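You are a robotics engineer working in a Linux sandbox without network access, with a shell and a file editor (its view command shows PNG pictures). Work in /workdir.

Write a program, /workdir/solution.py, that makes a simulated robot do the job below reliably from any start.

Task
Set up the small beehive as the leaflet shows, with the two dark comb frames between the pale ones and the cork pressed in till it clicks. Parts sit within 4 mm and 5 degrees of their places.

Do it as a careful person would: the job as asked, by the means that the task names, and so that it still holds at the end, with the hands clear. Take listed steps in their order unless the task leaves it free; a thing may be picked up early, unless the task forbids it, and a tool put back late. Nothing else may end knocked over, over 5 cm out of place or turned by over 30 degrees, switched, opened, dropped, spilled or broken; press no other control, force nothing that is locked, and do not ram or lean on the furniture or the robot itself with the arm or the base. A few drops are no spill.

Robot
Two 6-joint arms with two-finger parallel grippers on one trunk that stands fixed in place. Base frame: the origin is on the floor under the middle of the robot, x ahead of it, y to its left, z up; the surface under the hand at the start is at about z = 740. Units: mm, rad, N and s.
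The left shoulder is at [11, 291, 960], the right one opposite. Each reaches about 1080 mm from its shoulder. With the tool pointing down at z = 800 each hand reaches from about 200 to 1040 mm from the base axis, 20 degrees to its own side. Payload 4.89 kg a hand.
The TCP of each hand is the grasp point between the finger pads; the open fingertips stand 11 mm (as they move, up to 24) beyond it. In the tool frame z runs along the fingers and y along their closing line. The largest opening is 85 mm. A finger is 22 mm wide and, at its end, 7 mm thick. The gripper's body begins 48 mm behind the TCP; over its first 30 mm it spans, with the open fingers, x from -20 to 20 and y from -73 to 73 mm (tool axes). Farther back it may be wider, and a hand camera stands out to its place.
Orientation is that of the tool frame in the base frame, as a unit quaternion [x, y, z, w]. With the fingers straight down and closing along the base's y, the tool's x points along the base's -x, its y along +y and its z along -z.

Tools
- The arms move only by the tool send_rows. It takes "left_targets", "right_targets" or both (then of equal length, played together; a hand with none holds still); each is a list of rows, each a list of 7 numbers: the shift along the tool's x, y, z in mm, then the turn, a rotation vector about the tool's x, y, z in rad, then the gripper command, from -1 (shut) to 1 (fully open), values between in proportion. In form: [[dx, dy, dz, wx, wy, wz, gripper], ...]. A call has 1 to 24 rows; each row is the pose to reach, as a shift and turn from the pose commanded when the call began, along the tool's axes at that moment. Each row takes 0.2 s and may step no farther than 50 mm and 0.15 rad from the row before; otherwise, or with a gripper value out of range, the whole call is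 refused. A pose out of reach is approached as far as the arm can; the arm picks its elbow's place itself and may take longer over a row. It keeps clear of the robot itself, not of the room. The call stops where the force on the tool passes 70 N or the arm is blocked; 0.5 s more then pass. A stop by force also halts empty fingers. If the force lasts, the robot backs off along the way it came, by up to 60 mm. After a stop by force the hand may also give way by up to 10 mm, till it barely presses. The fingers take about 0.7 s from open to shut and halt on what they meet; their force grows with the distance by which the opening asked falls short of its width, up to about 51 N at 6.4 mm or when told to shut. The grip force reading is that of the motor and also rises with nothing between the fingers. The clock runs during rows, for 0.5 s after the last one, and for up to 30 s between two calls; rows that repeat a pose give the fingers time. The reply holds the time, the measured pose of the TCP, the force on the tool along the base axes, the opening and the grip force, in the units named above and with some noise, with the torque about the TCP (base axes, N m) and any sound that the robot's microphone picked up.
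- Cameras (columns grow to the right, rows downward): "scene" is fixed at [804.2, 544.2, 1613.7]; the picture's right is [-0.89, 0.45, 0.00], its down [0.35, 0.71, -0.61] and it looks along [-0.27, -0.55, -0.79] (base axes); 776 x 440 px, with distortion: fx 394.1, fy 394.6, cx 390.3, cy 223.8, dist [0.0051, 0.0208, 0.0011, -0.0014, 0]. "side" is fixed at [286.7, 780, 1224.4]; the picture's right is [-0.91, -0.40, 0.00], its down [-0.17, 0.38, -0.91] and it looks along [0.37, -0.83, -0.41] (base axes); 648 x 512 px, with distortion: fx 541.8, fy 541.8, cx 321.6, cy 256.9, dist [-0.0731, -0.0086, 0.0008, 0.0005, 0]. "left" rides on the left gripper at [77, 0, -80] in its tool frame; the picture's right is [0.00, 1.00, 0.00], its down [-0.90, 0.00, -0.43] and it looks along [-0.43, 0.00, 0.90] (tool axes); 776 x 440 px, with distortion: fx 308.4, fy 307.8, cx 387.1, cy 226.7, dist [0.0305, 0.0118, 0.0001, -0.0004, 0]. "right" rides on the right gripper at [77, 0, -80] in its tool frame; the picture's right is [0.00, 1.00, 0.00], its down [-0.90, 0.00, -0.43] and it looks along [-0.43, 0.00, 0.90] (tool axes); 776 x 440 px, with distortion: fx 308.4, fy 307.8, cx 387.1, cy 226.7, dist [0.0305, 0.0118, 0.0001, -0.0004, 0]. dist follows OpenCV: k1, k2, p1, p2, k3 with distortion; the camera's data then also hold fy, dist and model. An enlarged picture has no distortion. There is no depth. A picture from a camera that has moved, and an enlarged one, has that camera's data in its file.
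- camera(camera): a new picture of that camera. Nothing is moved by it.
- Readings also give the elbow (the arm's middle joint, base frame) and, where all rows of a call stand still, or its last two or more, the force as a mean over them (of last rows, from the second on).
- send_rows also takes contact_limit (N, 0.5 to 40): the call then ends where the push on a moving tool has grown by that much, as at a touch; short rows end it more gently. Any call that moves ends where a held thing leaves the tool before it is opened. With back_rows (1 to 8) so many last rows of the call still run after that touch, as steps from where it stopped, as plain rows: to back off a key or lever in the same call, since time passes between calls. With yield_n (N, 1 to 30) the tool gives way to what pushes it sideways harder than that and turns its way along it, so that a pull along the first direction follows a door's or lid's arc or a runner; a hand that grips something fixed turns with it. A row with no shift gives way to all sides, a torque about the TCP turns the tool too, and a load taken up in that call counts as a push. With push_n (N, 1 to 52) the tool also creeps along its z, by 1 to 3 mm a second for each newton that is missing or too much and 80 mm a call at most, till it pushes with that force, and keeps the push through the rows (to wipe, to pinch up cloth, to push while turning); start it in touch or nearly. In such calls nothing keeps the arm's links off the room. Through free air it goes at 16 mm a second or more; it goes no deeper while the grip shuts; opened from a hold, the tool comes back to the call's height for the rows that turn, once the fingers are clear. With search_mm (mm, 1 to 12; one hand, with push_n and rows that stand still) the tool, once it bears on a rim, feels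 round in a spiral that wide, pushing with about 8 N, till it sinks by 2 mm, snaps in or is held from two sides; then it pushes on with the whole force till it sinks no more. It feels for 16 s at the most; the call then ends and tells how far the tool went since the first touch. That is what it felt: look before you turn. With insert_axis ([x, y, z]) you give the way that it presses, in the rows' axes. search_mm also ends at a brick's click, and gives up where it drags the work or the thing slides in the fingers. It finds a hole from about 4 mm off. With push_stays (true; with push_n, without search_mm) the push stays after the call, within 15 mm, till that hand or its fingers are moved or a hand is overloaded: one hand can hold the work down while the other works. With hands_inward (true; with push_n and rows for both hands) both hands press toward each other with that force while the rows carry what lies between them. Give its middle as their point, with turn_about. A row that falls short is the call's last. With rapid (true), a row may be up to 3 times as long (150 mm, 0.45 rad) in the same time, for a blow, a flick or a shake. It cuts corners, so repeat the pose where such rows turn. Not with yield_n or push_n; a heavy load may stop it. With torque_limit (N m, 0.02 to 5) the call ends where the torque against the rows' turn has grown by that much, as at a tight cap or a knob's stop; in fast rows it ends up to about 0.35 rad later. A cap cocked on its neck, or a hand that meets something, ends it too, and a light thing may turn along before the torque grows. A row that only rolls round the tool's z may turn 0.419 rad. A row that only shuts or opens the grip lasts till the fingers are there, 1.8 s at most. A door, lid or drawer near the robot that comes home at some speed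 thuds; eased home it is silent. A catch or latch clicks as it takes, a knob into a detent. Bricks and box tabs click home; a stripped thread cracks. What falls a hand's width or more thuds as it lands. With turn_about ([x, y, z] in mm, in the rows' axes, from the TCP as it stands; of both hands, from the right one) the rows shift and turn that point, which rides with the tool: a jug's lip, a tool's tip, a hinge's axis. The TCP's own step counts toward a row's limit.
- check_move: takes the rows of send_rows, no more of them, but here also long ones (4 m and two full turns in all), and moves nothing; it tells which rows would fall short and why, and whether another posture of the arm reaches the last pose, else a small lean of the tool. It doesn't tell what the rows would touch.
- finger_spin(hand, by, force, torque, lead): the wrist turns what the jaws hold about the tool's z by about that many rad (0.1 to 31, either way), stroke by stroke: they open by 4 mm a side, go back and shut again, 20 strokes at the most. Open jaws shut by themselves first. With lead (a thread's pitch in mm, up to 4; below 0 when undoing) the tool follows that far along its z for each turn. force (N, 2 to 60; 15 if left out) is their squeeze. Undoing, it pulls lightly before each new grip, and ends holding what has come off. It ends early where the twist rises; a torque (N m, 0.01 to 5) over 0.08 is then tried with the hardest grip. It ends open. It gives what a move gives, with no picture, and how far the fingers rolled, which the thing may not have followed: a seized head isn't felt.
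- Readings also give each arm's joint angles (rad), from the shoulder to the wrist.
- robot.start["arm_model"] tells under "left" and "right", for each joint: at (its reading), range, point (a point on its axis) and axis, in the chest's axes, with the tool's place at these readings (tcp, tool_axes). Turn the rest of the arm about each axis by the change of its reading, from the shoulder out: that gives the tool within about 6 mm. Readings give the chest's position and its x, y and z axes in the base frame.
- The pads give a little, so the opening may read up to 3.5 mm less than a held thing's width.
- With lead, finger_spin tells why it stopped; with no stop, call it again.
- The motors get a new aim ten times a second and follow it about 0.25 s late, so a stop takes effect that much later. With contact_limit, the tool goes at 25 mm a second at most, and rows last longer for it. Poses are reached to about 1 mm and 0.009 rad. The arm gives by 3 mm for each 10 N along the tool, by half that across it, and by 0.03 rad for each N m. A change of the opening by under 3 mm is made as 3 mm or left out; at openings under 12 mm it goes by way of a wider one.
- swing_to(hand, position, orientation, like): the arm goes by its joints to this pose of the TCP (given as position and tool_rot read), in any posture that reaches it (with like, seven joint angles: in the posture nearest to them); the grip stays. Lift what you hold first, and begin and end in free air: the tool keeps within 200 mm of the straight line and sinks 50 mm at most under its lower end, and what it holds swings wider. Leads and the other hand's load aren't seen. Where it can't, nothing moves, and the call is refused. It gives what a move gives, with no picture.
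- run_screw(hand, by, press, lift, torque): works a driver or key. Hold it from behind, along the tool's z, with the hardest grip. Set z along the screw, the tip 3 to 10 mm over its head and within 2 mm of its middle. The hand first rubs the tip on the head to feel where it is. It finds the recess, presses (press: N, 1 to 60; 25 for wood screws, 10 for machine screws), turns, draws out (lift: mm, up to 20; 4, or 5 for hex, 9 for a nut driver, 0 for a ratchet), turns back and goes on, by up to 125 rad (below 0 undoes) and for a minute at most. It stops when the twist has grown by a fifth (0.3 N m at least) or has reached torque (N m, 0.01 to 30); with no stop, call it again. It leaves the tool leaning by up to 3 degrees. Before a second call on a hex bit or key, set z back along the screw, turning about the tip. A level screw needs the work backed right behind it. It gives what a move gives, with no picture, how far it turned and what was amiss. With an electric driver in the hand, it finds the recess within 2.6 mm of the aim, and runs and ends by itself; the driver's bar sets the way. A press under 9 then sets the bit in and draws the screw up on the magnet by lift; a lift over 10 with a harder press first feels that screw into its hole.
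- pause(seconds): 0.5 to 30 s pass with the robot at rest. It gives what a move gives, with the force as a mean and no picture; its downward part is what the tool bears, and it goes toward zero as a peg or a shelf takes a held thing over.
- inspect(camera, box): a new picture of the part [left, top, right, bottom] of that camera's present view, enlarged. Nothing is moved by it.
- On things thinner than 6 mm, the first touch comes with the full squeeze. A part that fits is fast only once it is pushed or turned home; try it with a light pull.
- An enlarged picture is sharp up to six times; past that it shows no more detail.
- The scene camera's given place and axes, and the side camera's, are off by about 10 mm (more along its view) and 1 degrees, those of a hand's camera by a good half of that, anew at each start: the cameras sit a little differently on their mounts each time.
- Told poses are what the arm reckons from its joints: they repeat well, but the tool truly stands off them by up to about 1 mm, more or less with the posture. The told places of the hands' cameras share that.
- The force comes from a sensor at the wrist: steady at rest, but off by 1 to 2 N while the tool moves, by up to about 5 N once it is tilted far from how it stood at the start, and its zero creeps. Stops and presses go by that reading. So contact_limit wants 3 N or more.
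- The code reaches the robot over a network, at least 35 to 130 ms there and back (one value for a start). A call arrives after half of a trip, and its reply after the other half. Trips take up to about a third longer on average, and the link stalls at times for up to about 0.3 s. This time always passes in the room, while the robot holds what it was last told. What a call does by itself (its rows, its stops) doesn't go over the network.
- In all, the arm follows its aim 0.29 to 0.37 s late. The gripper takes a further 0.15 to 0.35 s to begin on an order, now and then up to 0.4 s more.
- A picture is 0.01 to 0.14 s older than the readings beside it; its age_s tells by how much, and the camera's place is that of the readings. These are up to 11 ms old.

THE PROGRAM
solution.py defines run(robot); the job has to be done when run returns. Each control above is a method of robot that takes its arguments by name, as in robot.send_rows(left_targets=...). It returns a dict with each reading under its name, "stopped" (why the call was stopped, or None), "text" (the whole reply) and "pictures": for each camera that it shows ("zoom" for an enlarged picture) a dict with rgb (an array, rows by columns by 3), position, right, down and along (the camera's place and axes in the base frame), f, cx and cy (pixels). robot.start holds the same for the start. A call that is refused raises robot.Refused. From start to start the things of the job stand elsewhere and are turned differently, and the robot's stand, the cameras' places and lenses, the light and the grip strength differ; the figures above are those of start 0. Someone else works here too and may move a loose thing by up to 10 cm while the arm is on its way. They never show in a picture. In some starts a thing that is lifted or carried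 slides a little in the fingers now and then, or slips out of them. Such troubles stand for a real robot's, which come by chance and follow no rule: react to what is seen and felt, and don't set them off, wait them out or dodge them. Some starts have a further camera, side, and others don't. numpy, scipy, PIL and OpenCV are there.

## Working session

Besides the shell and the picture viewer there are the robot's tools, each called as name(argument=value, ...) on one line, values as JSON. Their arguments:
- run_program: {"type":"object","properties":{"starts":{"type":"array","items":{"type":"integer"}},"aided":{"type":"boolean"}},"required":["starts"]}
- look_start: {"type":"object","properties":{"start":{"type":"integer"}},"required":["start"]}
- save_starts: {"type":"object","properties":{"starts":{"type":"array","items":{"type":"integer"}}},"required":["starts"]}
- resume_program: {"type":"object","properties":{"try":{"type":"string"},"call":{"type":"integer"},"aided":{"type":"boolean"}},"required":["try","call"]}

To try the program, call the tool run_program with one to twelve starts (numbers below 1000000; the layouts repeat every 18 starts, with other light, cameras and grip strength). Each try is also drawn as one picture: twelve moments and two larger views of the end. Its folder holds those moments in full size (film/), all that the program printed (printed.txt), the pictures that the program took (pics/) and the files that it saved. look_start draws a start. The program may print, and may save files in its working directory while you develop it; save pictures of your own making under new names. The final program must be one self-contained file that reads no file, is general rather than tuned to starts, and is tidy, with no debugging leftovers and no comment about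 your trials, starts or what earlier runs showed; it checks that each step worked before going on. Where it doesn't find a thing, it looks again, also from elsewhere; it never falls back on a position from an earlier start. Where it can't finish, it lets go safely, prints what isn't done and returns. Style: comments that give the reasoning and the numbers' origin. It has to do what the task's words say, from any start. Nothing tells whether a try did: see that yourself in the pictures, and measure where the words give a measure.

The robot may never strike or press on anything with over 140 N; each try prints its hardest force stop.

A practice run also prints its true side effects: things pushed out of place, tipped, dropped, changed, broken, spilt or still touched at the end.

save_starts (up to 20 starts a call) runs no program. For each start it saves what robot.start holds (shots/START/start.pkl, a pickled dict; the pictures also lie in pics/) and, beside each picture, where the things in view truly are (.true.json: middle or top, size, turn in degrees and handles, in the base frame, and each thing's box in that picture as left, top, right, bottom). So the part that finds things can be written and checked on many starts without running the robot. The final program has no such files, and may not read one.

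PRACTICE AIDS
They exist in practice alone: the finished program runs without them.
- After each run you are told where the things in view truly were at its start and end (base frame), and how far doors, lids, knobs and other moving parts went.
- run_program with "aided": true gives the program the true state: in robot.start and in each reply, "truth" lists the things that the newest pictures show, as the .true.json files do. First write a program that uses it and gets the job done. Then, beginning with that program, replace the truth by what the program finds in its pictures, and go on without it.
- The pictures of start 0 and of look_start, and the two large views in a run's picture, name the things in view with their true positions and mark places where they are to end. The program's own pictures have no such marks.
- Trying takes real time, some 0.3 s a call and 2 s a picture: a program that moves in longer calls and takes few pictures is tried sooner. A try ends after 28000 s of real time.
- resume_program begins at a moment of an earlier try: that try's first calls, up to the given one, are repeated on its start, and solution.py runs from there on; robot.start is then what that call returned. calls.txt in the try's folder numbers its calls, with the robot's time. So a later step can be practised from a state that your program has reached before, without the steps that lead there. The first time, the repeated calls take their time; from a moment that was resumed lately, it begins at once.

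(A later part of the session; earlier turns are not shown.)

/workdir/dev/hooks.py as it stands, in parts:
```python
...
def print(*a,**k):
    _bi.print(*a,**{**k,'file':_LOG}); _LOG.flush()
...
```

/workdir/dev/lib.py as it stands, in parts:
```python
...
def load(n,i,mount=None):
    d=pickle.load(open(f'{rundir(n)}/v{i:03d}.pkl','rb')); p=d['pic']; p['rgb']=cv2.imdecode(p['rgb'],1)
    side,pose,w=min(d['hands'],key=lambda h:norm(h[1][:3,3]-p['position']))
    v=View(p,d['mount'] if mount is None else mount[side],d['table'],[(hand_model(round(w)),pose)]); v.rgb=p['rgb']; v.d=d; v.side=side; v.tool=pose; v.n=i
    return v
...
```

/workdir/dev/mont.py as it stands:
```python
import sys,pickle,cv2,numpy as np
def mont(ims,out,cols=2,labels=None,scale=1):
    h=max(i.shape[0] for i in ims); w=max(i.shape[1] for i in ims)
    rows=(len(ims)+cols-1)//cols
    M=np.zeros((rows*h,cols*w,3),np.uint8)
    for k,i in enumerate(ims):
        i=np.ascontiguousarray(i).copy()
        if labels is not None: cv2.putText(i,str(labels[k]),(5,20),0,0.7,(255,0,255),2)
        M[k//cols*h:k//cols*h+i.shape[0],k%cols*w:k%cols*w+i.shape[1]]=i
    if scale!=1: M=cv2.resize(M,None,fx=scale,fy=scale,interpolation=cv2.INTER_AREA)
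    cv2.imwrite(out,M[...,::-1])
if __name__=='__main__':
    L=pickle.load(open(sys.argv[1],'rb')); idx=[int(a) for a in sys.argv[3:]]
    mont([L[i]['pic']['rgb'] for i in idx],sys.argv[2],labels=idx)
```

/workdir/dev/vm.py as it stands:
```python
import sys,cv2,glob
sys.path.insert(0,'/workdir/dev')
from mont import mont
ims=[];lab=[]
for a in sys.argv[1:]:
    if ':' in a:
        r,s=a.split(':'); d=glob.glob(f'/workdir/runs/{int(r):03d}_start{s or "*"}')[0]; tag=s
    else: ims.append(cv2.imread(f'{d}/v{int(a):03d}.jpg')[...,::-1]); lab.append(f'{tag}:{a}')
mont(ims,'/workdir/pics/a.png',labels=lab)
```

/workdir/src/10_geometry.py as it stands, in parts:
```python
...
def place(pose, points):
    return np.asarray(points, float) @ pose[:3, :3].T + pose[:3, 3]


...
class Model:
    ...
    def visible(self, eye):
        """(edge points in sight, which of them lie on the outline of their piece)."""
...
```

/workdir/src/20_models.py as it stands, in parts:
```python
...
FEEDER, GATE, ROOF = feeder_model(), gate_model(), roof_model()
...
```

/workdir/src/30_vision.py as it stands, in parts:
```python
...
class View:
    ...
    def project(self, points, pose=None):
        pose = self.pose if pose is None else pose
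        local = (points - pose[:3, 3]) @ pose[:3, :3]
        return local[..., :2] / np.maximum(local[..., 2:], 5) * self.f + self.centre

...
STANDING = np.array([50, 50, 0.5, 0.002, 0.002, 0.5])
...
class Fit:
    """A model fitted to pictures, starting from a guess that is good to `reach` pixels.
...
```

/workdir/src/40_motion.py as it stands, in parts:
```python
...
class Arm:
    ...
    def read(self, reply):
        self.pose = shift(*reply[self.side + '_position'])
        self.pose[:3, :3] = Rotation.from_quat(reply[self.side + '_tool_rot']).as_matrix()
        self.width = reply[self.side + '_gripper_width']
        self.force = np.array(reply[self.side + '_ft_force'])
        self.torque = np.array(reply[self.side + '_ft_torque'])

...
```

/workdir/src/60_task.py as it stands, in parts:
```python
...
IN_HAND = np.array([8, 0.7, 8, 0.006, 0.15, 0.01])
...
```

run_program(starts=[8,13,14,1], aided=true)

```text
start 8: the program ran to its end; ended at 312 s after 151 calls; force stops 0; side effects: hive feeder is still touched; picture: runs/009_start8/film.png
truly, at the start (base frame, mm): hive box middle [662.0, -22.0, 802.0], turned -94.0 degrees; foundation frame middle [710.0, -215.0, 798.0], turned -90.0 degrees; comb frame middle [710.0, -265.0, 798.0], turned -90.0 degrees; comb frame middle [710.0, -365.0, 798.0], turned -90.0 degrees; foundation frame middle [710.0, -315.0, 798.0], turned -90.0 degrees; syrup feeder middle [778.0, 186.0, 790.0], turned 17.0 degrees; entrance gate middle [641.0, 534.0, 744.0], turned 51.0 degrees; crown board middle [533.0, -314.0, 752.0], turned -98.0 degrees; hive roof middle [567.0, 285.0, 786.0], turned -89.0 degrees; cork middle [791.0, 521.0, 753.0], turned 77.0 degrees; leaflet middle [959.0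, 294.0, 873.0], turned -82.0 degrees
truly, at the end (base frame, mm): hive box middle [662.0, -21.0, 802.0], turned -94.0 degrees; foundation frame middle [673.0, -51.0, 806.0], turned -94.0 degrees; comb frame middle [676.0, -16.0, 806.0], turned -94.0 degrees; comb frame middle [679.0, 21.0, 806.0], turned -94.0 degrees; foundation frame middle [680.0, 57.0, 806.0], turned -94.0 degrees; syrup feeder middle [669.0, -95.0, 954.0], turned -95.0 degrees; entrance gate middle [641.0, 534.0, 744.0], turned 51.0 degrees; crown board middle [533.0, -314.0, 752.0], turned -98.0 degrees; hive roof middle [567.0, 285.0, 786.0], turned -89.0 degrees; cork middle [791.0, 521.0, 753.0], turned 77.0 degrees
CRASH Setback('the feeder does not sit in the fingers as it did')
END calls 151 pics 52 sim 311.7 real 633 cpu 61

start 13: the program ran to its end; ended at 296 s after 141 calls; force stops 0; side effects: none; picture: runs/009_start13/film.png
truly, at the start (base frame, mm): hive box middle [554.0, -93.0, 802.0], turned 84.0 degrees; foundation frame middle [710.0, -265.0, 798.0], turned -90.0 degrees; comb frame middle [710.0, -315.0, 798.0], turned -90.0 degrees; comb frame middle [710.0, -415.0, 798.0], turned -90.0 degrees; foundation frame middle [710.0, -365.0, 798.0], turned -90.0 degrees; syrup feeder middle [763.0, 49.0, 790.0], turned -6.0 degrees; entrance gate middle [568.0, 76.0, 744.0], turned -90.0 degrees; crown board middle [533.0, -355.0, 752.0], turned -100.0 degrees; hive roof middle [558.0, 262.0, 786.0], turned -93.0 degrees; cork middle [777.0, 326.0, 753.0], turned -120.0 degrees
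truly, at the end (base frame, mm): hive box middle [554.0, -96.0, 802.0], turned 83.0 degrees; foundation frame middle [544.0, -65.0, 806.0], turned -97.0 degrees; comb frame middle [539.0, -101.0, 806.0], turned -96.0 degrees; comb frame middle [535.0, -137.0, 806.0], turned -96.0 degrees; foundation frame middle [533.0, -173.0, 806.0], turned -97.0 degrees; syrup feeder middle [703.0, 117.0, 790.0], turned -18.0 degrees; entrance gate middle [568.0, 76.0, 744.0], turned -90.0 degrees; crown board middle [533.0, -355.0, 752.0], turned -100.0 degrees; hive roof middle [558.0, 262.0, 786.0], turned -93.0 degrees; cork middle [777.0, 326.0, 753.0], turned -120.0 degrees; leaflet middle [955.0, 213.0, 873.0], turned -78.0 degrees
CRASH Setback('the feeder slipped out of the fingers')
END calls 141 pics 48 sim 296.3 real 607 cpu 61

start 14: the program ran to its end; ended at 299 s after 136 calls; force stops 0; side effects: none; picture: runs/009_start14/film.png
truly, at the start (base frame, mm): hive box middle [566.0, 28.0, 802.0], turned -91.0 degrees; foundation frame middle [710.0, -215.0, 798.0], turned -90.0 degrees; comb frame middle [710.0, -265.0, 798.0], turned -90.0 degrees; comb frame middle [710.0, -365.0, 798.0], turned -90.0 degrees; foundation frame middle [710.0, -315.0, 798.0], turned -90.0 degrees; syrup feeder middle [775.0, 133.0, 790.0], turned -176.0 degrees; entrance gate middle [716.0, 193.0, 744.0], turned -175.0 degrees; crown board middle [511.0, -270.0, 752.0], turned -90.0 degrees; hive roof middle [560.0, 290.0, 786.0], turned -90.0 degrees; cork middle [786.0, 432.0, 753.0], turned 55.0 degrees; leaflet middle [968.0, 283.0, 873.0], turned -80.0 degrees
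truly, at the end (base frame, mm): hive box middle [566.0, 29.0, 802.0], turned -91.0 degrees; foundation frame middle [578.0, 0.0, 806.0], turned -91.0 degrees; comb frame middle [580.0, 36.0, 806.0], turned -91.0 degrees; comb frame middle [581.0, 72.0, 806.0], turned -91.0 degrees; foundation frame middle [582.0, 108.0, 806.0], turned -91.0 degrees; syrup feeder middle [782.0, 144.0, 790.0], turned -169.0 degrees; entrance gate middle [716.0, 193.0, 744.0], turned -175.0 degrees; crown board middle [511.0, -270.0, 752.0], turned -90.0 degrees; hive roof middle [560.0, 290.0, 786.0], turned -90.0 degrees; cork middle [786.0, 432.0, 753.0], turned 55.0 degrees; leaflet middle [968.0, 283.0, 873.0], turned -80.0 degrees
CRASH Setback('the feeder slipped out of the fingers')
END calls 136 pics 46 sim 298.5 real 598 cpu 60

start 1: the program ran to its end; ended at 220 s after 103 calls; force stops 0; side effects: hive frame is still touched; picture: runs/009_start1/film.png
truly, at the start (base frame, mm): hive box middle [553.0, -60.0, 802.0], turned 110.0 degrees; foundation frame middle [660.0, -265.0, 798.0], turned -90.0 degrees; comb frame middle [660.0, -315.0, 798.0], turned -90.0 degrees; comb frame middle [660.0, -415.0, 798.0], turned -90.0 degrees; foundation frame middle [660.0, -365.0, 798.0], turned -90.0 degrees; syrup feeder middle [698.0, 160.0, 790.0], turned -123.0 degrees; entrance gate middle [618.0, 450.0, 744.0], turned -142.0 degrees; crown board middle [492.0, -359.0, 752.0], turned -95.0 degrees; hive roof middle [507.0, 219.0, 786.0], turned -91.0 degrees; cork middle [724.0, 359.0, 753.0], turned -29.0 degrees
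truly, at the end (base frame, mm): hive box middle [554.0, -61.0, 802.0], turned 111.0 degrees; foundation frame middle [532.0, -39.0, 806.0], turned -70.0 degrees; comb frame middle [544.0, -72.0, 918.0], turned -69.0 degrees; comb frame middle [557.0, -106.0, 806.0], turned -69.0 degrees; foundation frame middle [570.0, -140.0, 806.0], turned -69.0 degrees; syrup feeder middle [698.0, 160.0, 790.0], turned -123.0 degrees; entrance gate middle [618.0, 450.0, 744.0], turned -142.0 degrees; crown board middle [492.0, -359.0, 752.0], turned -95.0 degrees; hive roof middle [507.0, 219.0, 786.0], turned -91.0 degrees; cork middle [724.0, 359.0, 753.0], turned -29.0 degrees
CRASH Setback('the second dark frame does not sit in the fingers as it did')
END calls 103 pics 37 sim 220.3 real 478 cpu 54
```

```bash
cd /workdir && cut -c1-230 runs/009_start13/log.txt | grep -v "^     search\|  locate" | tail -n +18 | awk 'NR<75 || NR>175'
```

```text
[13 t29] go right (600.0,-150.0,1150.0 h-90.0 t-0.0,-180.0)
[15 t33] calibrate right v6
[15 t33] go right (592.5,-103.4,1054.0 h-6.2 t-178.9,19.5)
[17 t37] go right (537.4,-147.7,1054.0 h-96.2 t-19.5,-178.9)
[19 t41] go right (493.1,-92.6,1054.0 h173.8 t-178.9,19.5)
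     v7 BOX q0.96 n192 c0.96 moved 8.7mm 0.7deg (545.4,-89.7,739.2 h-96.2 t-0.2,-0.6)
     v8 BOX q0.99 n189 c0.99 moved 1.4mm 0.7deg (543.1,-96.9,739.2 h-96.2 t-0.7,0.2)
     v9 BOX q0.78 n187 c0.78 moved 7.3mm 0.6deg (536.4,-94.6,739.3 h-96.2 t0.0,0.6)
     v7 BOX q0.84 n204 c0.84 moved 8.6mm 0.7deg (545.6,-89.9,739.3 h83.8 t-0.3,-0.7)
     v8 BOX q0.99 n189 c0.99 moved 1.4mm 0.7deg (543.1,-96.9,739.2 h83.8 t-0.7,0.2)
     v9 BOX q1.00 n201 c1.00 moved 7.4mm 0.6deg (536.4,-94.6,739.3 h83.8 t0.0,0.6)
     v6 BOX q0.80 n190 c0.80 moved 1.7mm 0.9deg (542.8,-98.0,738.7 h83.8 t-0.8,0.4)
   mount [ 3.94 -0.61  0.58] [-0.69 -0.19  0.21] box (540.9,-92.2,740.0 h83.5 t-0.1,-0.0)
     v9 ROOF q0.75 n1291 c0.50 moved 0.6mm 0.0deg (557.6,259.9,740.2 h86.7 t-0.2,-0.1)
     v9 FEEDER q0.75 n776 c0.49 moved 3.9mm 0.5deg (764.0,45.7,739.6 h173.7 t-0.1,-0.4)
[21 t45] find_rack 
[21 t45] go right (658.0,-415.2,1034.0 h179.7 t-180.0,1.0)
[23 t58] read_rack v10 (708.0,-415.4,753.0 h89.7 t0.0,-0.1)
{-3: (0.0, 0.0), -2: (0.0, 0.0), -1: (0.0, 0.0), 0: (0.13, 0.95), 1: (0.87, 0.0), 2: (0.19, 0.73), 3: (0.89, 0.0)} [1, 3, 0, 2]
     v9 BOARD q0.82 n958 c0.58 moved 0.5mm 0.2deg (532.6,-355.2,740.7 h79.7 t0.0,0.0)
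     v9 GATE q0.95 n550 c0.50 moved 0.1mm 0.0deg (613.1,74.0,743.8 h-90.1 t-0.2,-74.5)
     v9 STAND q0.82 n331 c0.59 moved 0.5mm 0.0deg (749.5,257.7,741.0 h-0.0 t-0.0,-0.1)
     v7 CORK q0.93 n54 c0.19 moved 0.8mm 5.7deg (777.9,323.4,740.5 h4.2 t-0.1,-0.1)
[23 t58] go left (600.0,470.0,1150.0 h90.0 t0.0,-180.0)
[23 t58] go right (600.0,-470.0,1150.0 h-90.0 t-0.0,-180.0)
[25 t92] go right (600.0,-470.0,1150.0 h-90.0 t-0.0,-180.0)
[26 t92] go left (600.0,150.0,1150.0 h90.0 t0.0,-180.0)
[28 t97] go right (600.0,-150.0,1150.0 h-90.0 t-0.0,-180.0)
[28 t97] go left (600.0,470.0,1150.0 h90.0 t0.0,-180.0)
[31 t103] go left (470.0,300.0,1150.0 h180.0 t-180.0,0.0)
[31 t103] go right (600.0,-470.0,1150.0 h-90.0 t-0.0,-180.0)
     v15 LEAFLET q1.00 n47 c0.73 moved 0.3mm 0.0deg (860.4,188.8,740.4 h-77.7 t-0.1,0.0)
[34 t111] fetch first pale frame
   plan right (-0.0,0.0,108.2 h90.0 t0.0,-180.0) 40.0 0.0
[34 t111] close_in right first pale frame 
[34 t111] go right (708.3,-365.3,971.2 h-179.8 t180.0,0.8)
[34 t111] go left (600.0,470.0,1150.0 h90.0 t0.0,-180.0)
     v16 PALE_FRAME q0.94 n113 c0.75 moved 2.1mm 0.2deg (709.9,-365.2,754.3 h90.0 t-0.0,-0.0)
     v17 PALE_FRAME q1.00 n116 c0.77 moved 2.1mm 0.3deg (709.1,-365.2,752.4 h90.0 t-0.0,0.2)
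     #41 right {'contact_limit': 6} rows 8 asked [ 0.04 -0.01 28.03] at [709.6, -365.2, 860.8] F [0.0, 0.4, 0.4] T [-0.05, -0.01, 0.01] w 40.3   
     v18 PALE_FRAME q0.94 n134 c0.89 moved 0.6mm 0.7deg (708.2,-364.6,877.0 h90.0 t-0.0,-0.5)
     grasp [  0.2   0.3 108.7] axis tilt [ 0.95 -0.08] width 22.1
[44 t130] put_in right
[44 t130] bring right
[44 t130] go right (533.9,-170.8,1010.8 h173.4 t178.7,-20.7)
     v19 PALE_FRAME q0.84 n119 c0.79 moved 0.6mm 0.9deg (532.0,-171.8,901.5 h83.6 t-0.4,0.9)
     v19 PALE_FRAME q0.84 n119 c0.79 moved 0.5mm 0.9deg (532.0,-171.8,901.4 h83.6 t-0.4,0.9)
     v19 PALE_FRAME q0.84 n119 c0.79 moved 0.6mm 0.9deg (532.0,-171.8,901.4 h83.6 t-0.4,0.9)
     grasp [ -0.4    0.21 108.75] axis tilt [ 0.07 -0.01] width 22.1  vs seat [ -1.29  -0.22 141.39] [0.85 0.45 0.06]
     v19 BOX q0.85 n125 c0.78 moved 0.7mm 0.0deg (540.3,-92.2,739.6 h83.6 t-0.0,-0.0)
     v19 BOX q0.85 n125 c0.78 moved 0.7mm 0.0deg (540.3,-92.2,739.6 h83.6 t-0.0,-0.0)
     v19 BOX q0.85 n125 c0.78 moved 0.7mm 0.0deg (540.3,-92.2,739.6 h83.6 t-0.0,-0.0)
[48 t137] lower right 112.0 27.0
[48 t137] line_up right 112.0 [0 0]
     v20 PALE_FRAME q0.92 n138 c0.92 moved 0.6mm 0.6deg (531.1,-170.6,870.8 h83.6 t-0.2,-0.3)
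     grasp [ -0.81  -0.18 109.01] axis tilt [0.62 0.1 ] width 22.1  vs seat [ -0.03   0.28 111.16] [-0.25  0.1   0.01]
     v20 BOX q1.00 n143 c0.89 moved 0.5mm 0.1deg (540.6,-92.0,740.0 h83.6 t-0.0,-0.1)
     #51 right {'contact_limit': 5} rows 24 asked [-0.9   0.23 77.99] at [531.5, -170.3, 902.3] F [-0.5, 0.5, -0.5] T [-0.07, -0.09, 0.01] w 22.1   
     #52 right {'contact_limit': 5} rows 5 asked [-0.2  -0.05  6.21] at [531.8, -170.9, 896.2] F [-0.5, 0.7, 0.1] T [-0.09, -0.08, 0.02] w 22.1   
   lowered first pale frame False 27.2 lowest 27.0
[52 t147] lower right 27.0 0
[52 t147] line_up right 27.0 [0 0]
     v21 PALE_FRAME q0.83 n118 c0.79 moved 4.4mm 0.5deg (531.2,-171.7,783.0 h83.4 t-0.2,0.2)
     v21 PALE_FRAME q0.95 n135 c0.90 moved 4.3mm 0.4deg (531.4,-171.6,783.0 h83.4 t-0.2,0.1)
     grasp [ -0.36  -0.75 113.29] axis tilt [0.24 0.22] width 22.1  vs seat [-1.15  0.19 23.03] [ 0.23  0.23 -0.17]
     v21 BOX q1.00 n88 c0.55 moved 0.3mm 0.1deg (540.7,-92.1,739.7 h83.6 t-0.0,-0.2)
     v22 PALE_FRAME q0.94 n133 c0.89 moved 0.2mm 0.1deg (531.7,-170.3,786.5 h83.4 t-0.1,-0.3)
     grasp [ -0.48  -0.85 113.25] axis tilt [0.23 0.37] width 22.1  vs seat [ 0.29 -0.05 26.79] [-0.14  0.02 -0.14]
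     v22 BOX q0.98 n91 c0.57 moved 0.2mm 0.1deg (540.8,-92.0,739.5 h83.6 t-0.0,-0.2)
     #57 right {'contact_limit': 5} rows 13 asked [-0.02 -0.22 19.13] at [531.7, -170.1, 880.5] F [-0.4, 0.5, 0.2] T [-0.08, -0.05, 0.01] w 22.1   
   lowered first pale frame False 7.7 lowest 8.0
[60 t158] check_seated first pale frame v23
     v23 BOX q0.99 n152 c0.94 moved 0.2mm 0.1deg (540.7,-92.1,739.7 h83.6 t-0.0,-0.2)
     v23 PALE_FRAME q0.71 n107 c0.71 moved 4.7mm 2.0deg (528.4,-170.2,763.0 h83.4 t0.1,1.8)
[123 t264] line_up right 27.0 [0 0]
     v43 DARK_FRAME q0.90 n128 c0.85 moved 0.8mm 0.6deg (538.4,-100.9,787.2 h83.6 t0.3,0.5)
     grasp [  0.18   0.03 105.01] axis tilt [-0.33  0.09] width 22.1  vs seat [ 0.56  1.11 27.48] [ 0.72 -0.27  0.03]
     v43 BOX q1.00 n124 c0.77 moved 0.5mm 0.0deg (540.7,-94.3,739.6 h83.5 t-0.0,-0.2)
     #126 right {'contact_limit': 5} rows 19 asked [ 0.17 -0.09 31.56] at [538.8, -101.3, 864.8] F [0.0, 0.2, 0.1] T [-0.05, -0.03, 0.01] w 22.1 STOP stopped in row 19 (right hand): the force on the tool changed by as much as was 
   lowered second dark frame True 0.2 lowest -4
[129 t274] check_seated second dark frame v44
     v44 BOX q1.00 n189 c0.94 moved 0.6mm 0.1deg (540.2,-94.5,739.5 h83.5 t-0.0,-0.0)
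     v44 DARK_FRAME q0.94 n103 c0.69 moved 6.8mm 0.3deg (534.6,-101.0,764.4 h83.5 t-0.1,0.3)
   SEATED second dark frame 0.94 (-0.2,4.8,4.9 h0.0 t0.3,0.1)
[129 t274] fetch feeder
   plan left (0.0,-0.0,107.5 h-0.0 t-180.0,0.0) 30.0 0.0
[129 t274] close_in left feeder 
[129 t274] go left (762.3,46.1,957.1 h173.7 t178.9,-19.8)
[129 t274] go right (600.0,-470.0,1150.0 h-90.0 t-0.0,-180.0)
     v45 FEEDER q0.82 n136 c0.82 moved 1.7mm 0.4deg (764.5,47.1,738.9 h174.0 t-0.2,-0.7)
     v45 FEEDER q0.83 n137 c0.83 moved 1.7mm 0.4deg (764.5,47.1,738.9 h174.0 t-0.2,-0.7)
     v45 FEEDER q0.83 n137 c0.83 moved 1.7mm 0.4deg (764.5,47.1,738.9 h174.0 t-0.2,-0.7)
     v46 FEEDER q0.78 n119 c0.71 moved 1.1mm 0.2deg (765.2,47.3,739.6 h173.8 t-0.1,-0.8)
     v46 FEEDER q0.77 n118 c0.70 moved 1.1mm 0.2deg (765.2,47.3,739.6 h173.7 t-0.1,-0.7)
     v46 FEEDER q0.78 n120 c0.71 moved 1.1mm 0.2deg (765.2,47.3,739.6 h173.8 t-0.1,-0.8)
     #136 left {'contact_limit': 6} rows 8 asked [-0.33  0.   28.03] at [763.4, 47.3, 847.3] F [-1.2, 0.0, -0.2] T [-0.01, -0.17, 0.01] w 30.1   
     v47 FEEDER q0.86 n108 c0.64 moved 1.1mm 0.4deg (765.2,46.1,789.9 h173.4 t-0.2,-0.7)
     v47 FEEDER q0.86 n108 c0.64 moved 1.1mm 0.3deg (765.2,46.1,789.9 h173.4 t-0.2,-0.7)
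     v47 FEEDER q0.86 n108 c0.64 moved 1.1mm 0.3deg (765.2,46.1,789.9 h173.4 t-0.1,-0.7)
     grasp [ -0.36  -0.8  107.64] axis tilt [-0.24  0.03] width 12.2
[139 t292] put_in left
[139 t292] bring left
[139 t292] go left (549.2,-20.0,1011.1 h83.8 t19.5,178.9)
     #141 left {} rows 15 asked [205.41 -90.36  -3.16] at [676.0, 19.7, 1020.5] F [0.2, -0.1, 0.2] T [0.04, 0.03, -0.01] w 0.0 STOP stopped in row 6 (left hand): the held thing left the tool; the commanded pose is now the measured
Traceback (most recent call last):
  File "solution.py", line 1498, in run
    try: (dev_run if 'dev_run' in globals() else _run)(_Spy(robot))
         ~~~~~~~~~~~~~~~~~~~~~~~~~~~~~~~~~~~~~~~~~~~~~^^^^^^^^^^^^^
  File "solution.py", line 1391, in run
    job.build_in(part)
    ~~~~~~~~~~~~^^^^^^
  File "solution.py", line 1384, in build_in
    self.put_in(arm)
    ~~~~~~~~~~~^^^^^
  File "solution.py", line 1493, in g
    def g(self,*a,**k): _save(self); return f(self,*a,**k)
                                            ~^^^^^^^^^^^^^
  File "solution.py", line 1440, in g
    try: r=f(self,*a,**k)
           ~^^^^^^^^^^^^^
  File "solution.py", line 1361, in put_in
    self.bring(arm)
    ~~~~~~~~~~^^^^^
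  File "solution.py", line 1440, in g
    try: r=f(self,*a,**k)
           ~^^^^^^^^^^^^^
  File "solution.py", line 1319, in bring
    self.go(arm, max(poses, key=lambda pose: self.rate(arm, [pose], pose, arm.width)))
    ~~~~~~~^^^^^^^^^^^^^^^^^^^^^^^^^^^^^^^^^^^^^^^^^^^^^^^^^^^^^^^^^^^^^^^^^^^^^^^^^^^
  File "solution.py", line 1440, in g
    try: r=f(self,*a,**k)
           ~^^^^^^^^^^^^^
  File "solution.py", line 1005, in go
    arm.move(stop, wound=True)
    ~~~~~~~~^^^^^^^^^^^^^^^^^^
  File "solution.py", line 701, in move
    reply = self.send([line.at((call + s) / calls) for s in steps.cumsum() / steps.sum()])
  File "solution.py", line 692, in send
    raise Setback(f'the {lost.name} slipped out of the fingers')
<run_path>.Setback: the feeder slipped out of the fingers
```

```bash
cd /workdir && for s in 8 14 1; do echo == $s; grep -n "SEATED\|lowered\|^{" runs/009_start$s/log.txt | cut -c1-200; tail -n 22 runs/009_start$s/log.txt | grep -v "^  File\|^    [a-z^~ ]*(\|\^\^\|Traceback" | cut -c1-220; done
```

```text
== 8
56:{-3: (0.0, 0.0), -2: (0.0, 0.0), -1: (0.0, 0.0), 0: (0.17, 0.91), 1: (0.87, 0.04), 2: (0.19, 0.77), 3: (0.93, 0.06)} [1, 3, 0, 2]
127:   lowered first pale frame False 26.7 lowest 27.0
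136:   lowered first pale frame False 12.4 lowest 12.2
140:   SEATED first pale frame 0.95 (0.5,3.8,2.5 h-0.0 t1.0,-0.4)
169:   lowered second pale frame False 27.5 lowest 27.0
176:   lowered second pale frame True -0.1 lowest -4
180:   SEATED second pale frame 0.96 (-0.1,2.7,2.5 h-0.1 t0.4,0.2)
212:   lowered first dark frame False 27.2 lowest 27.0
226:   lowered first dark frame True 0.0 lowest -4
230:   SEATED first dark frame 0.94 (0.9,2.6,3.8 h-0.2 t-0.4,-0.8)
253:   lowered second dark frame False 26.4 lowest 27.0
260:   lowered second dark frame True 0.8 lowest -4
264:   SEATED second dark frame 0.91 (-0.2,2.5,3.8 h0.2 t-0.6,-0.1)
    try: r=f(self,*a,**k)
    self.bring(arm)
    try: r=f(self,*a,**k)
    self.see_held(arm, view)
    try: r=f(self,*a,**k)
    raise Setback(f'the {part.name} does not sit in the fingers as it did')
<run_path>.Setback: the feeder does not sit in the fingers as it did
== 14
58:{-3: (0.02, 0.0), -2: (0.19, 0.81), -1: (0.91, 0.0), 0: (0.13, 0.93), 1: (0.74, 0.01), 2: (0.01, 0.0), 3: (0.0, 0.0)} [-1, 1, -2, 0]
131:   lowered first pale frame False 27.4 lowest 27.0
138:   lowered first pale frame False 12.0 lowest 12.1
142:   SEATED first pale frame 0.69 (-0.3,0.8,0.7 h0.1 t1.0,-0.1)
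165:   lowered second pale frame False 26.8 lowest 27.0
174:   lowered second pale frame True -0.3 lowest -4
178:   SEATED second pale frame 0.72 (0.4,2.1,0.9 h-0.1 t1.6,-0.1)
201:   lowered first dark frame False 27.1 lowest 27.0
208:   lowered first dark frame True 0.0 lowest -4
212:   SEATED first dark frame 0.92 (0.5,0.6,1.9 h-0.3 t-0.3,-0.4)
235:   lowered second dark frame False 27.1 lowest 27.0
242:   lowered second dark frame True -0.0 lowest -4
246:   SEATED second dark frame 0.93 (0.4,1.5,1.2 h0.3 t0.7,-0.2)
    try: (dev_run if 'dev_run' in globals() else _run)(_Spy(robot))
    job.build_in(part)
    arm = self.fetch(part)
    try: r=f(self,*a,**k)
    arm.move(shift(z=125 if part in self.frames else 50) @ arm.pose)
    reply = self.send([line.at((call + s) / calls) for s in steps.cumsum() / steps.sum()])
    raise Setback(f'the {lost.name} slipped out of the fingers')
<run_path>.Setback: the feeder slipped out of the fingers
== 1
60:{-3: (0.0, 0.0), -2: (0.0, 0.0), -1: (0.0, 0.0), 0: (0.11, 0.94), 1: (0.91, 0.0), 2: (0.19, 0.72), 3: (0.89, 0.0)} [1, 3, 0, 2]
103:   lowered first pale frame False 27.2 lowest 27.0
110:   lowered first pale frame False 12.2 lowest 12.5
114:   SEATED first pale frame 0.71 (-0.4,3.1,2.6 h0.1 t1.6,0.1)
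143:   lowered second pale frame False 27.3 lowest 27.0
152:   lowered second pale frame True 0.1 lowest -4
156:   SEATED second pale frame 0.69 (-0.0,1.9,1.4 h-0.2 t2.4,0.0)
185:   lowered first dark frame False 27.3 lowest 27.0
194:   lowered first dark frame True 0.6 lowest -4
198:   SEATED first dark frame 0.94 (0.3,3.0,3.2 h-0.1 t0.3,0.0)
    self.lower(arm, check, below)
    try: r=f(self,*a,**k)
    self.line_up(arm, check, nudge)
    try: r=f(self,*a,**k)
    self.see_held(arm, view)
    try: r=f(self,*a,**k)
    raise Setback(f'the {part.name} does not sit in the fingers as it did')
<run_path>.Setback: the second dark frame does not sit in the fingers as it did
```

```bash
cd /workdir && python3 dev/vm.py 9:13 46 47 9:8 50 51 9:14 45 9:1 36 && tail -n 12 runs/009_start13/calls.txt | cut -c1-250; tail -n 5 runs/009_start14/calls.txt | cut -c1-250; grep -n "FEEDER\|grasp\|#1[345]" runs/009_start8/log.txt | tail -n 16 | cut -c1-200;  grep -n "FEEDER\|#13" runs/009_start14/log.txt | tail -n 6 | cut -c1-250; grep -v "^  File" runs/009_start1/log.txt | grep -B14 Traceback | cut -c1-200
```

```text
130 278.3 s send_rows
131 281.9 s send_rows
132 281.9 s inspect
133 284.0 s send_rows
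134 284.0 s inspect
135 285.9 s send_rows
136 288.3 s send_rows
137 290.4 s send_rows
138 292.0 s send_rows
139 292.0 s inspect
140 294.4 s send_rows
141 296.3 s send_rows
132 290.3 s inspect
133 292.2 s send_rows
134 294.6 s send_rows
135 296.9 s send_rows
136 298.5 s send_rows
257:     grasp [ -0.01   0.49 104.79] axis tilt [ 0.01 -0.06] width 22.1  vs seat [ 0.41  0.13 26.71] [ 0.34 -0.19  0.22]
259:     #134 right {'contact_limit': 5} rows 19 asked [ 0.12  0.3  31.33] at [675.7, -15.3, 865.2] F [0.9, 0.8, 0.7] T [-0.03, 0.18, -0.02] w 22.1 STOP stopped in row 19 (right hand): the force on th
270:     v48 FEEDER q0.86 n144 c0.86 moved 1.3mm 0.5deg (779.2,185.8,738.4 h17.1 t0.1,-0.8)
271:     v48 FEEDER q0.84 n141 c0.84 moved 1.3mm 0.5deg (779.2,185.8,738.4 h17.1 t0.1,-0.8)
272:     v48 FEEDER q0.84 n141 c0.84 moved 1.3mm 0.5deg (779.2,185.8,738.4 h17.1 t0.1,-0.8)
273:     v49 FEEDER q0.76 n112 c0.67 moved 0.6mm 0.2deg (779.7,185.8,738.8 h17.0 t0.3,-1.0)
274:     v49 FEEDER q0.77 n113 c0.67 moved 0.6mm 0.2deg (779.7,185.8,738.8 h17.0 t0.3,-1.0)
275:     v49 FEEDER q0.76 n112 c0.67 moved 0.6mm 0.3deg (779.7,185.8,738.8 h17.0 t0.3,-1.0)
276:     #144 left {'contact_limit': 6} rows 7 asked [-0.13 -0.17 27.8 ] at [776.9, 185.4, 846.3] F [0.2, -0.6, 0.0] T [0.08, 0.03, 0.01] w 29.5   
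277:     v50 FEEDER q0.82 n98 c0.60 moved 0.6mm 0.1deg (779.9,186.3,789.4 h17.1 t0.3,-0.9)
278:     v50 FEEDER q0.82 n98 c0.60 moved 0.6mm 0.2deg (779.9,186.4,789.4 h17.1 t0.4,-0.9)
279:     v50 FEEDER q0.82 n98 c0.60 moved 0.6mm 0.2deg (779.9,186.4,789.4 h17.0 t0.4,-0.9)
280:     grasp [ -0.45   0.19 107.16] axis tilt [-0.26 -0.24] width 12.0
284:     v51 FEEDER q0.59 n70 c0.43 moved 2.3mm 1.5deg (670.1,-94.2,902.5 h-94.1 t1.3,-0.6)
285:     v51 FEEDER q0.59 n70 c0.43 moved 2.4mm 1.5deg (670.1,-94.1,902.5 h-94.1 t1.3,-0.6)
286:     v51 FEEDER q0.60 n71 c0.43 moved 2.4mm 1.5deg (670.2,-94.1,902.6 h-94.1 t1.3,-0.6)
254:     v44 FEEDER q0.84 n141 c0.84 moved 1.2mm 0.4deg (777.1,134.0,738.8 h4.5 t0.1,-0.8)
255:     v45 FEEDER q0.85 n129 c0.77 moved 0.9mm 0.2deg (777.4,134.2,739.6 h4.5 t0.1,-1.0)
256:     v45 FEEDER q0.82 n125 c0.74 moved 0.9mm 0.2deg (777.4,134.2,739.6 h4.5 t0.1,-1.0)
257:     v45 FEEDER q0.82 n125 c0.74 moved 0.9mm 0.2deg (777.5,134.2,739.6 h4.5 t0.1,-1.0)
258:     #134 left {'contact_limit': 6} rows 8 asked [ 0.08  0.09 28.12] at [775.3, 133.8, 847.3] F [-0.2, 0.2, 0.7] T [0.01, -0.04, 0.01] w 30.5   
259:     #136 left {} rows 4 asked [ -0.73  -0.06 -50.11] at [775.5, 133.7, 897.9] F [-0.1, 0.1, -0.9] T [0.03, -0.03, 0.01] w 0.0 STOP stopped in row 4 (left hand): the held thing left the tool; the commanded pose is now the measured one 
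     grasp [ -0.27  -0.42 105.81] axis tilt [0.57 0.02] width 22.1
[97 t212] put_in right
[97 t212] bring right
[97 t212] go right (544.1,-72.2,1007.9 h-159.4 t-168.4,-63.3)
     v35 DARK_FRAME q0.73 n104 c0.69 moved 2.7mm 1.4deg (541.2,-73.2,901.7 h110.7 t-0.1,1.1)
     v35 DARK_FRAME q0.79 n119 c0.79 moved 0.8mm 0.1deg (543.0,-72.8,902.7 h110.9 t0.2,-0.2)
     v35 DARK_FRAME q0.54 n77 c0.51 moved 11.4mm 6.5deg (534.4,-76.6,907.6 h111.2 t-2.2,5.7)
     grasp [  0.36   0.05 105.54] axis tilt [ 0.52 -0.03] width 22.1  vs seat [  0.1    0.7  142.61] [-0.14  0.01  0.2 ]
     v35 BOX q1.00 n145 c0.90 moved 0.4mm 0.1deg (541.8,-65.4,739.9 h110.7 t0.1,-0.1)
[101 t218] lower right 112.0 27.0
[101 t218] line_up right 112.0 [0 0]
     v36 DARK_FRAME q0.69 n101 c0.67 moved 0.9mm 0.6deg (544.0,-72.8,871.0 h110.7 t-0.2,0.2)
     v36 DARK_FRAME q0.69 n98 c0.65 moved 1.0mm 1.0deg (543.5,-73.0,871.4 h110.7 t-0.3,0.6)
     v36 DARK_FRAME q0.54 n77 c0.51 moved 17.3mm 10.0deg (530.5,-77.8,880.7 h111.3 t-3.1,9.2)
Traceback (most recent call last):
```

View /workdir/pics/a.png

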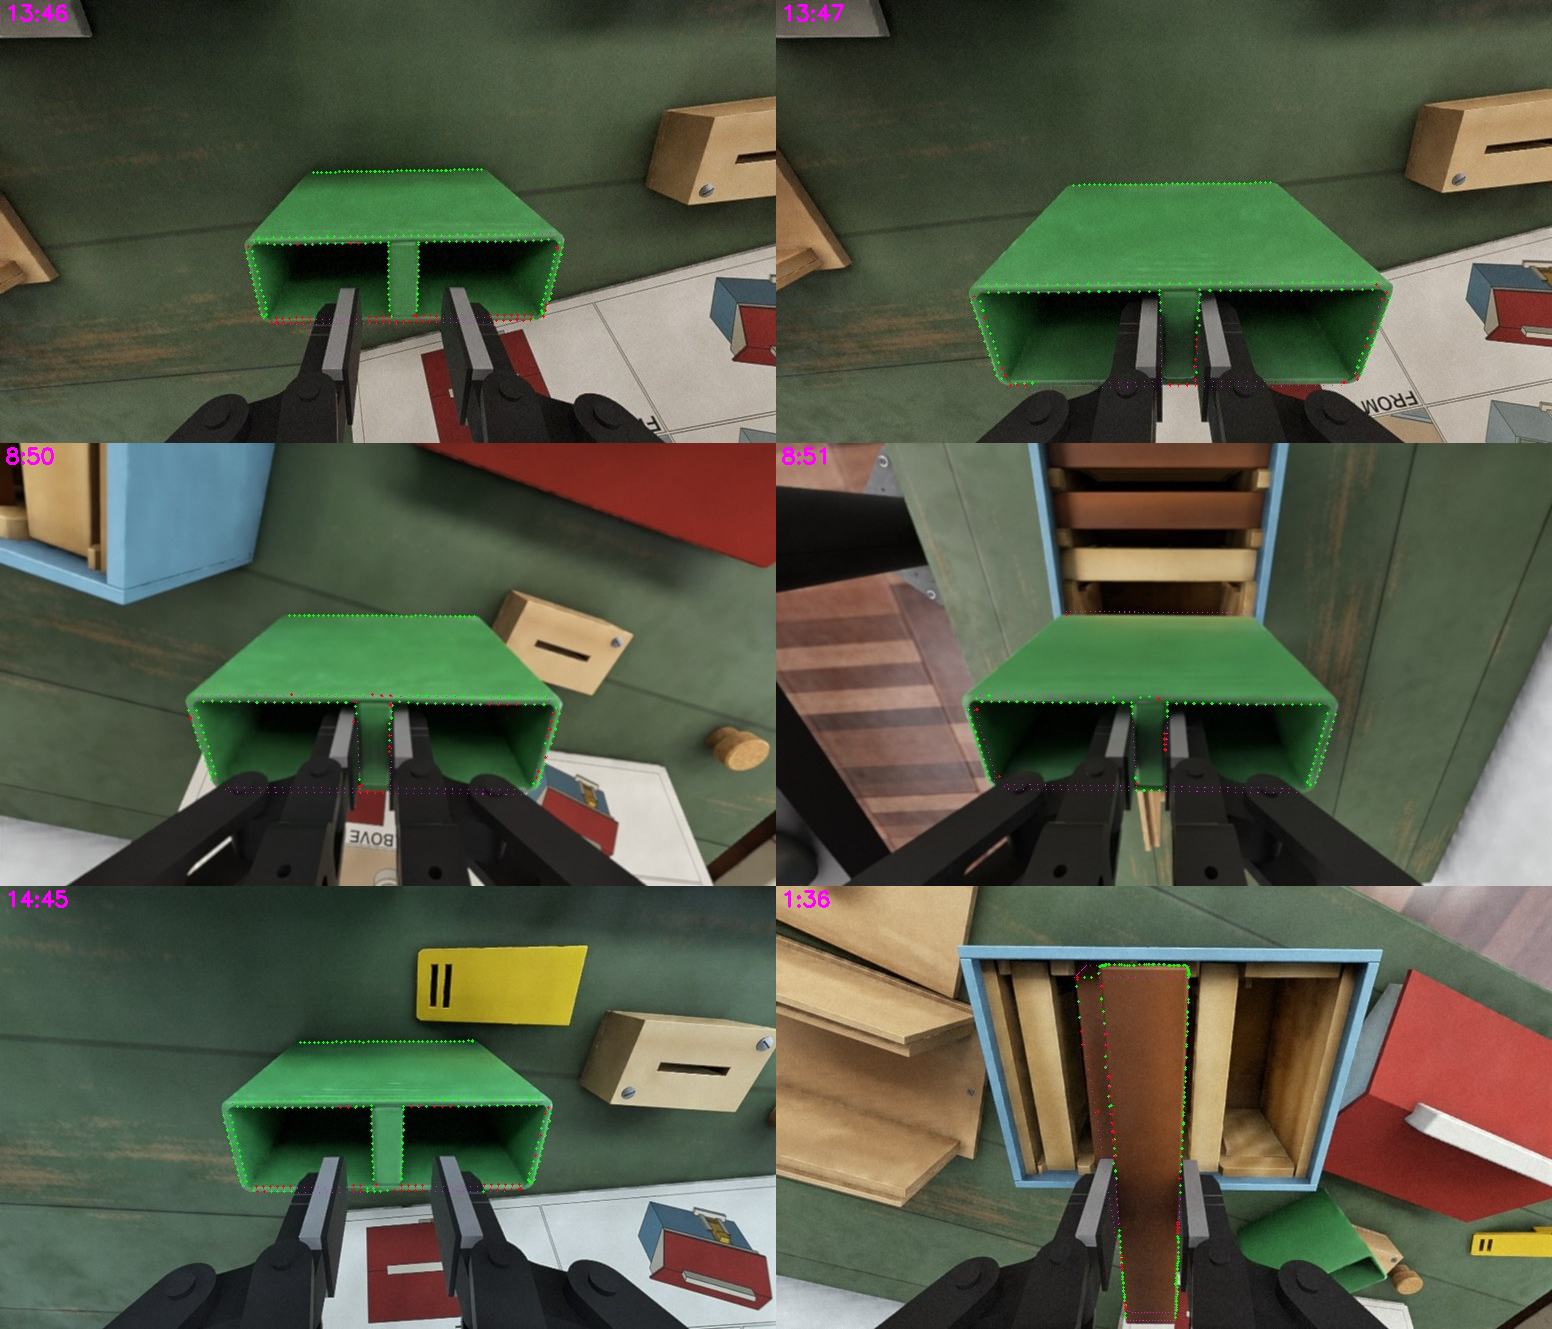

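View /workdir/runs/009_start13/film.png

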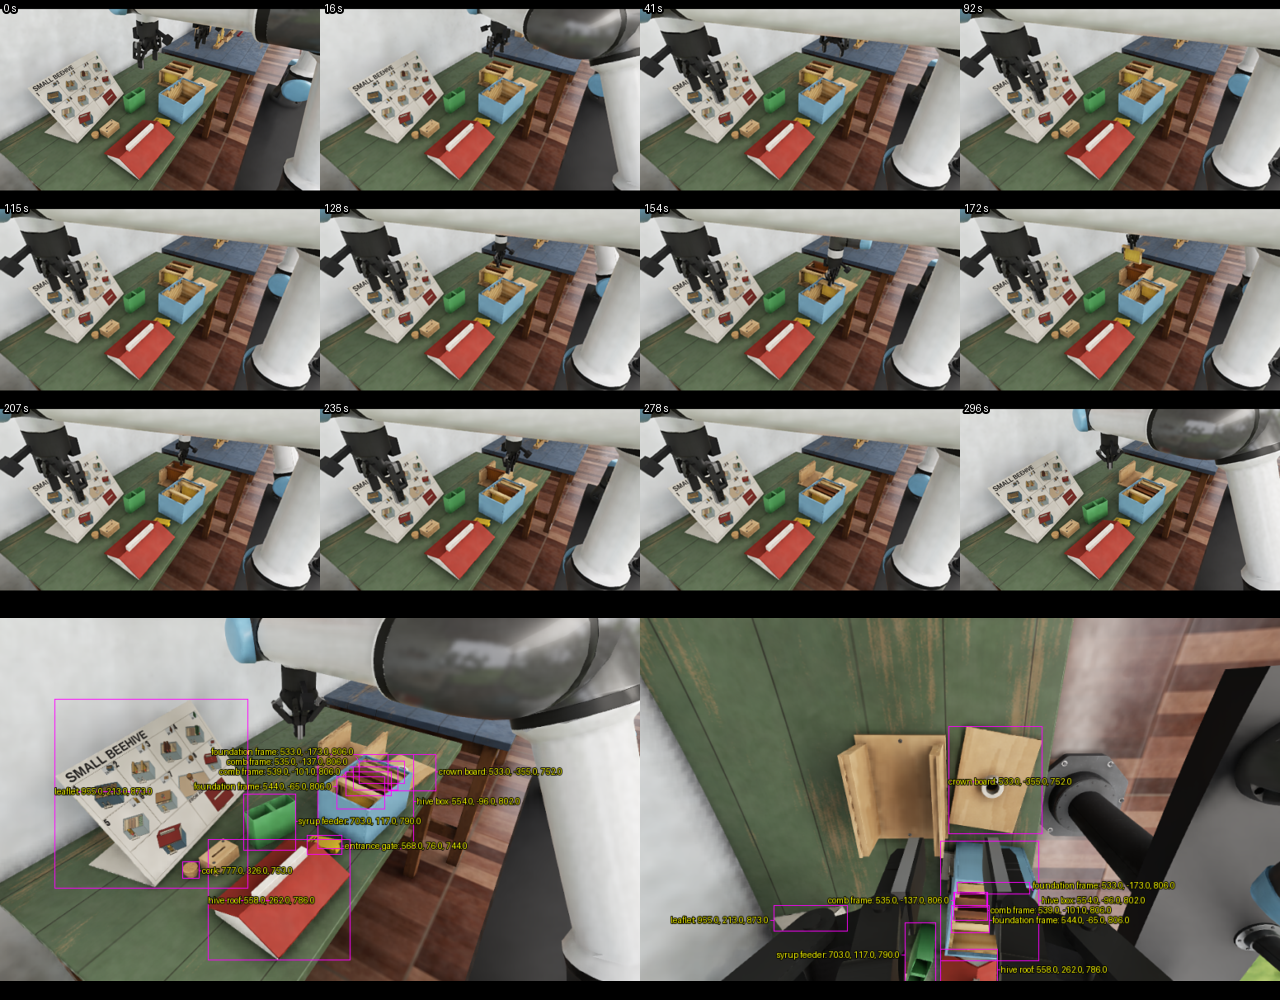

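```bash
cd /workdir && cat >> dev/lib.py <<'E'
def zoom(v,model,pose,box,k=4,pts=True):
    l,t,r,b=box; im=cv2.resize(v.rgb[t:b,l:r],None,fx=k,fy=k,interpolation=cv2.INTER_CUBIC)
    im=(255*(im/255.)**0.7).astype(np.uint8)
    if pts:
        idx,_=model.visible(place(inv(pose),v.eye))
        for u in v.project(place(pose,model.points[idx])):
            if abs(u).max()<5000: cv2.circle(im,(int(round((u[0]-l+.5)*k-.5)),int(round((u[1]-t+.5)*k-.5))),1,(255,0,255),-1)
    return im
def save(im,name='a'): cv2.imwrite(f'/workdir/pics/{name}.png',im[...,::-1])
E
cat > dev/t5.py <<'E'
exec(open('/workdir/dev/lib.py').read())
a=load('9:14',45); b=load('9:8',50)
fa=Fit([a],FEEDER,a.d['poses']['feeder'],STANDING,reach=6); fb=Fit([b],FEEDER,b.d['poses']['feeder'],IN_HAND,b.tool,reach=6)
print([ (t['name'],t['centre'],t['size']) for t in a.d['truth'] if 'feeder' in t['name']])
save(np.vstack([zoom(a,FEEDER,fa.pose,(200,145,580,315)),zoom(b,FEEDER,fb.pose,(182,230,562,360))]))
E
python3 dev/t5.py
```

```text
[('syrup feeder', [775.0, 133.0, 790.0], [44.0, 127.0, 100.0])]
```

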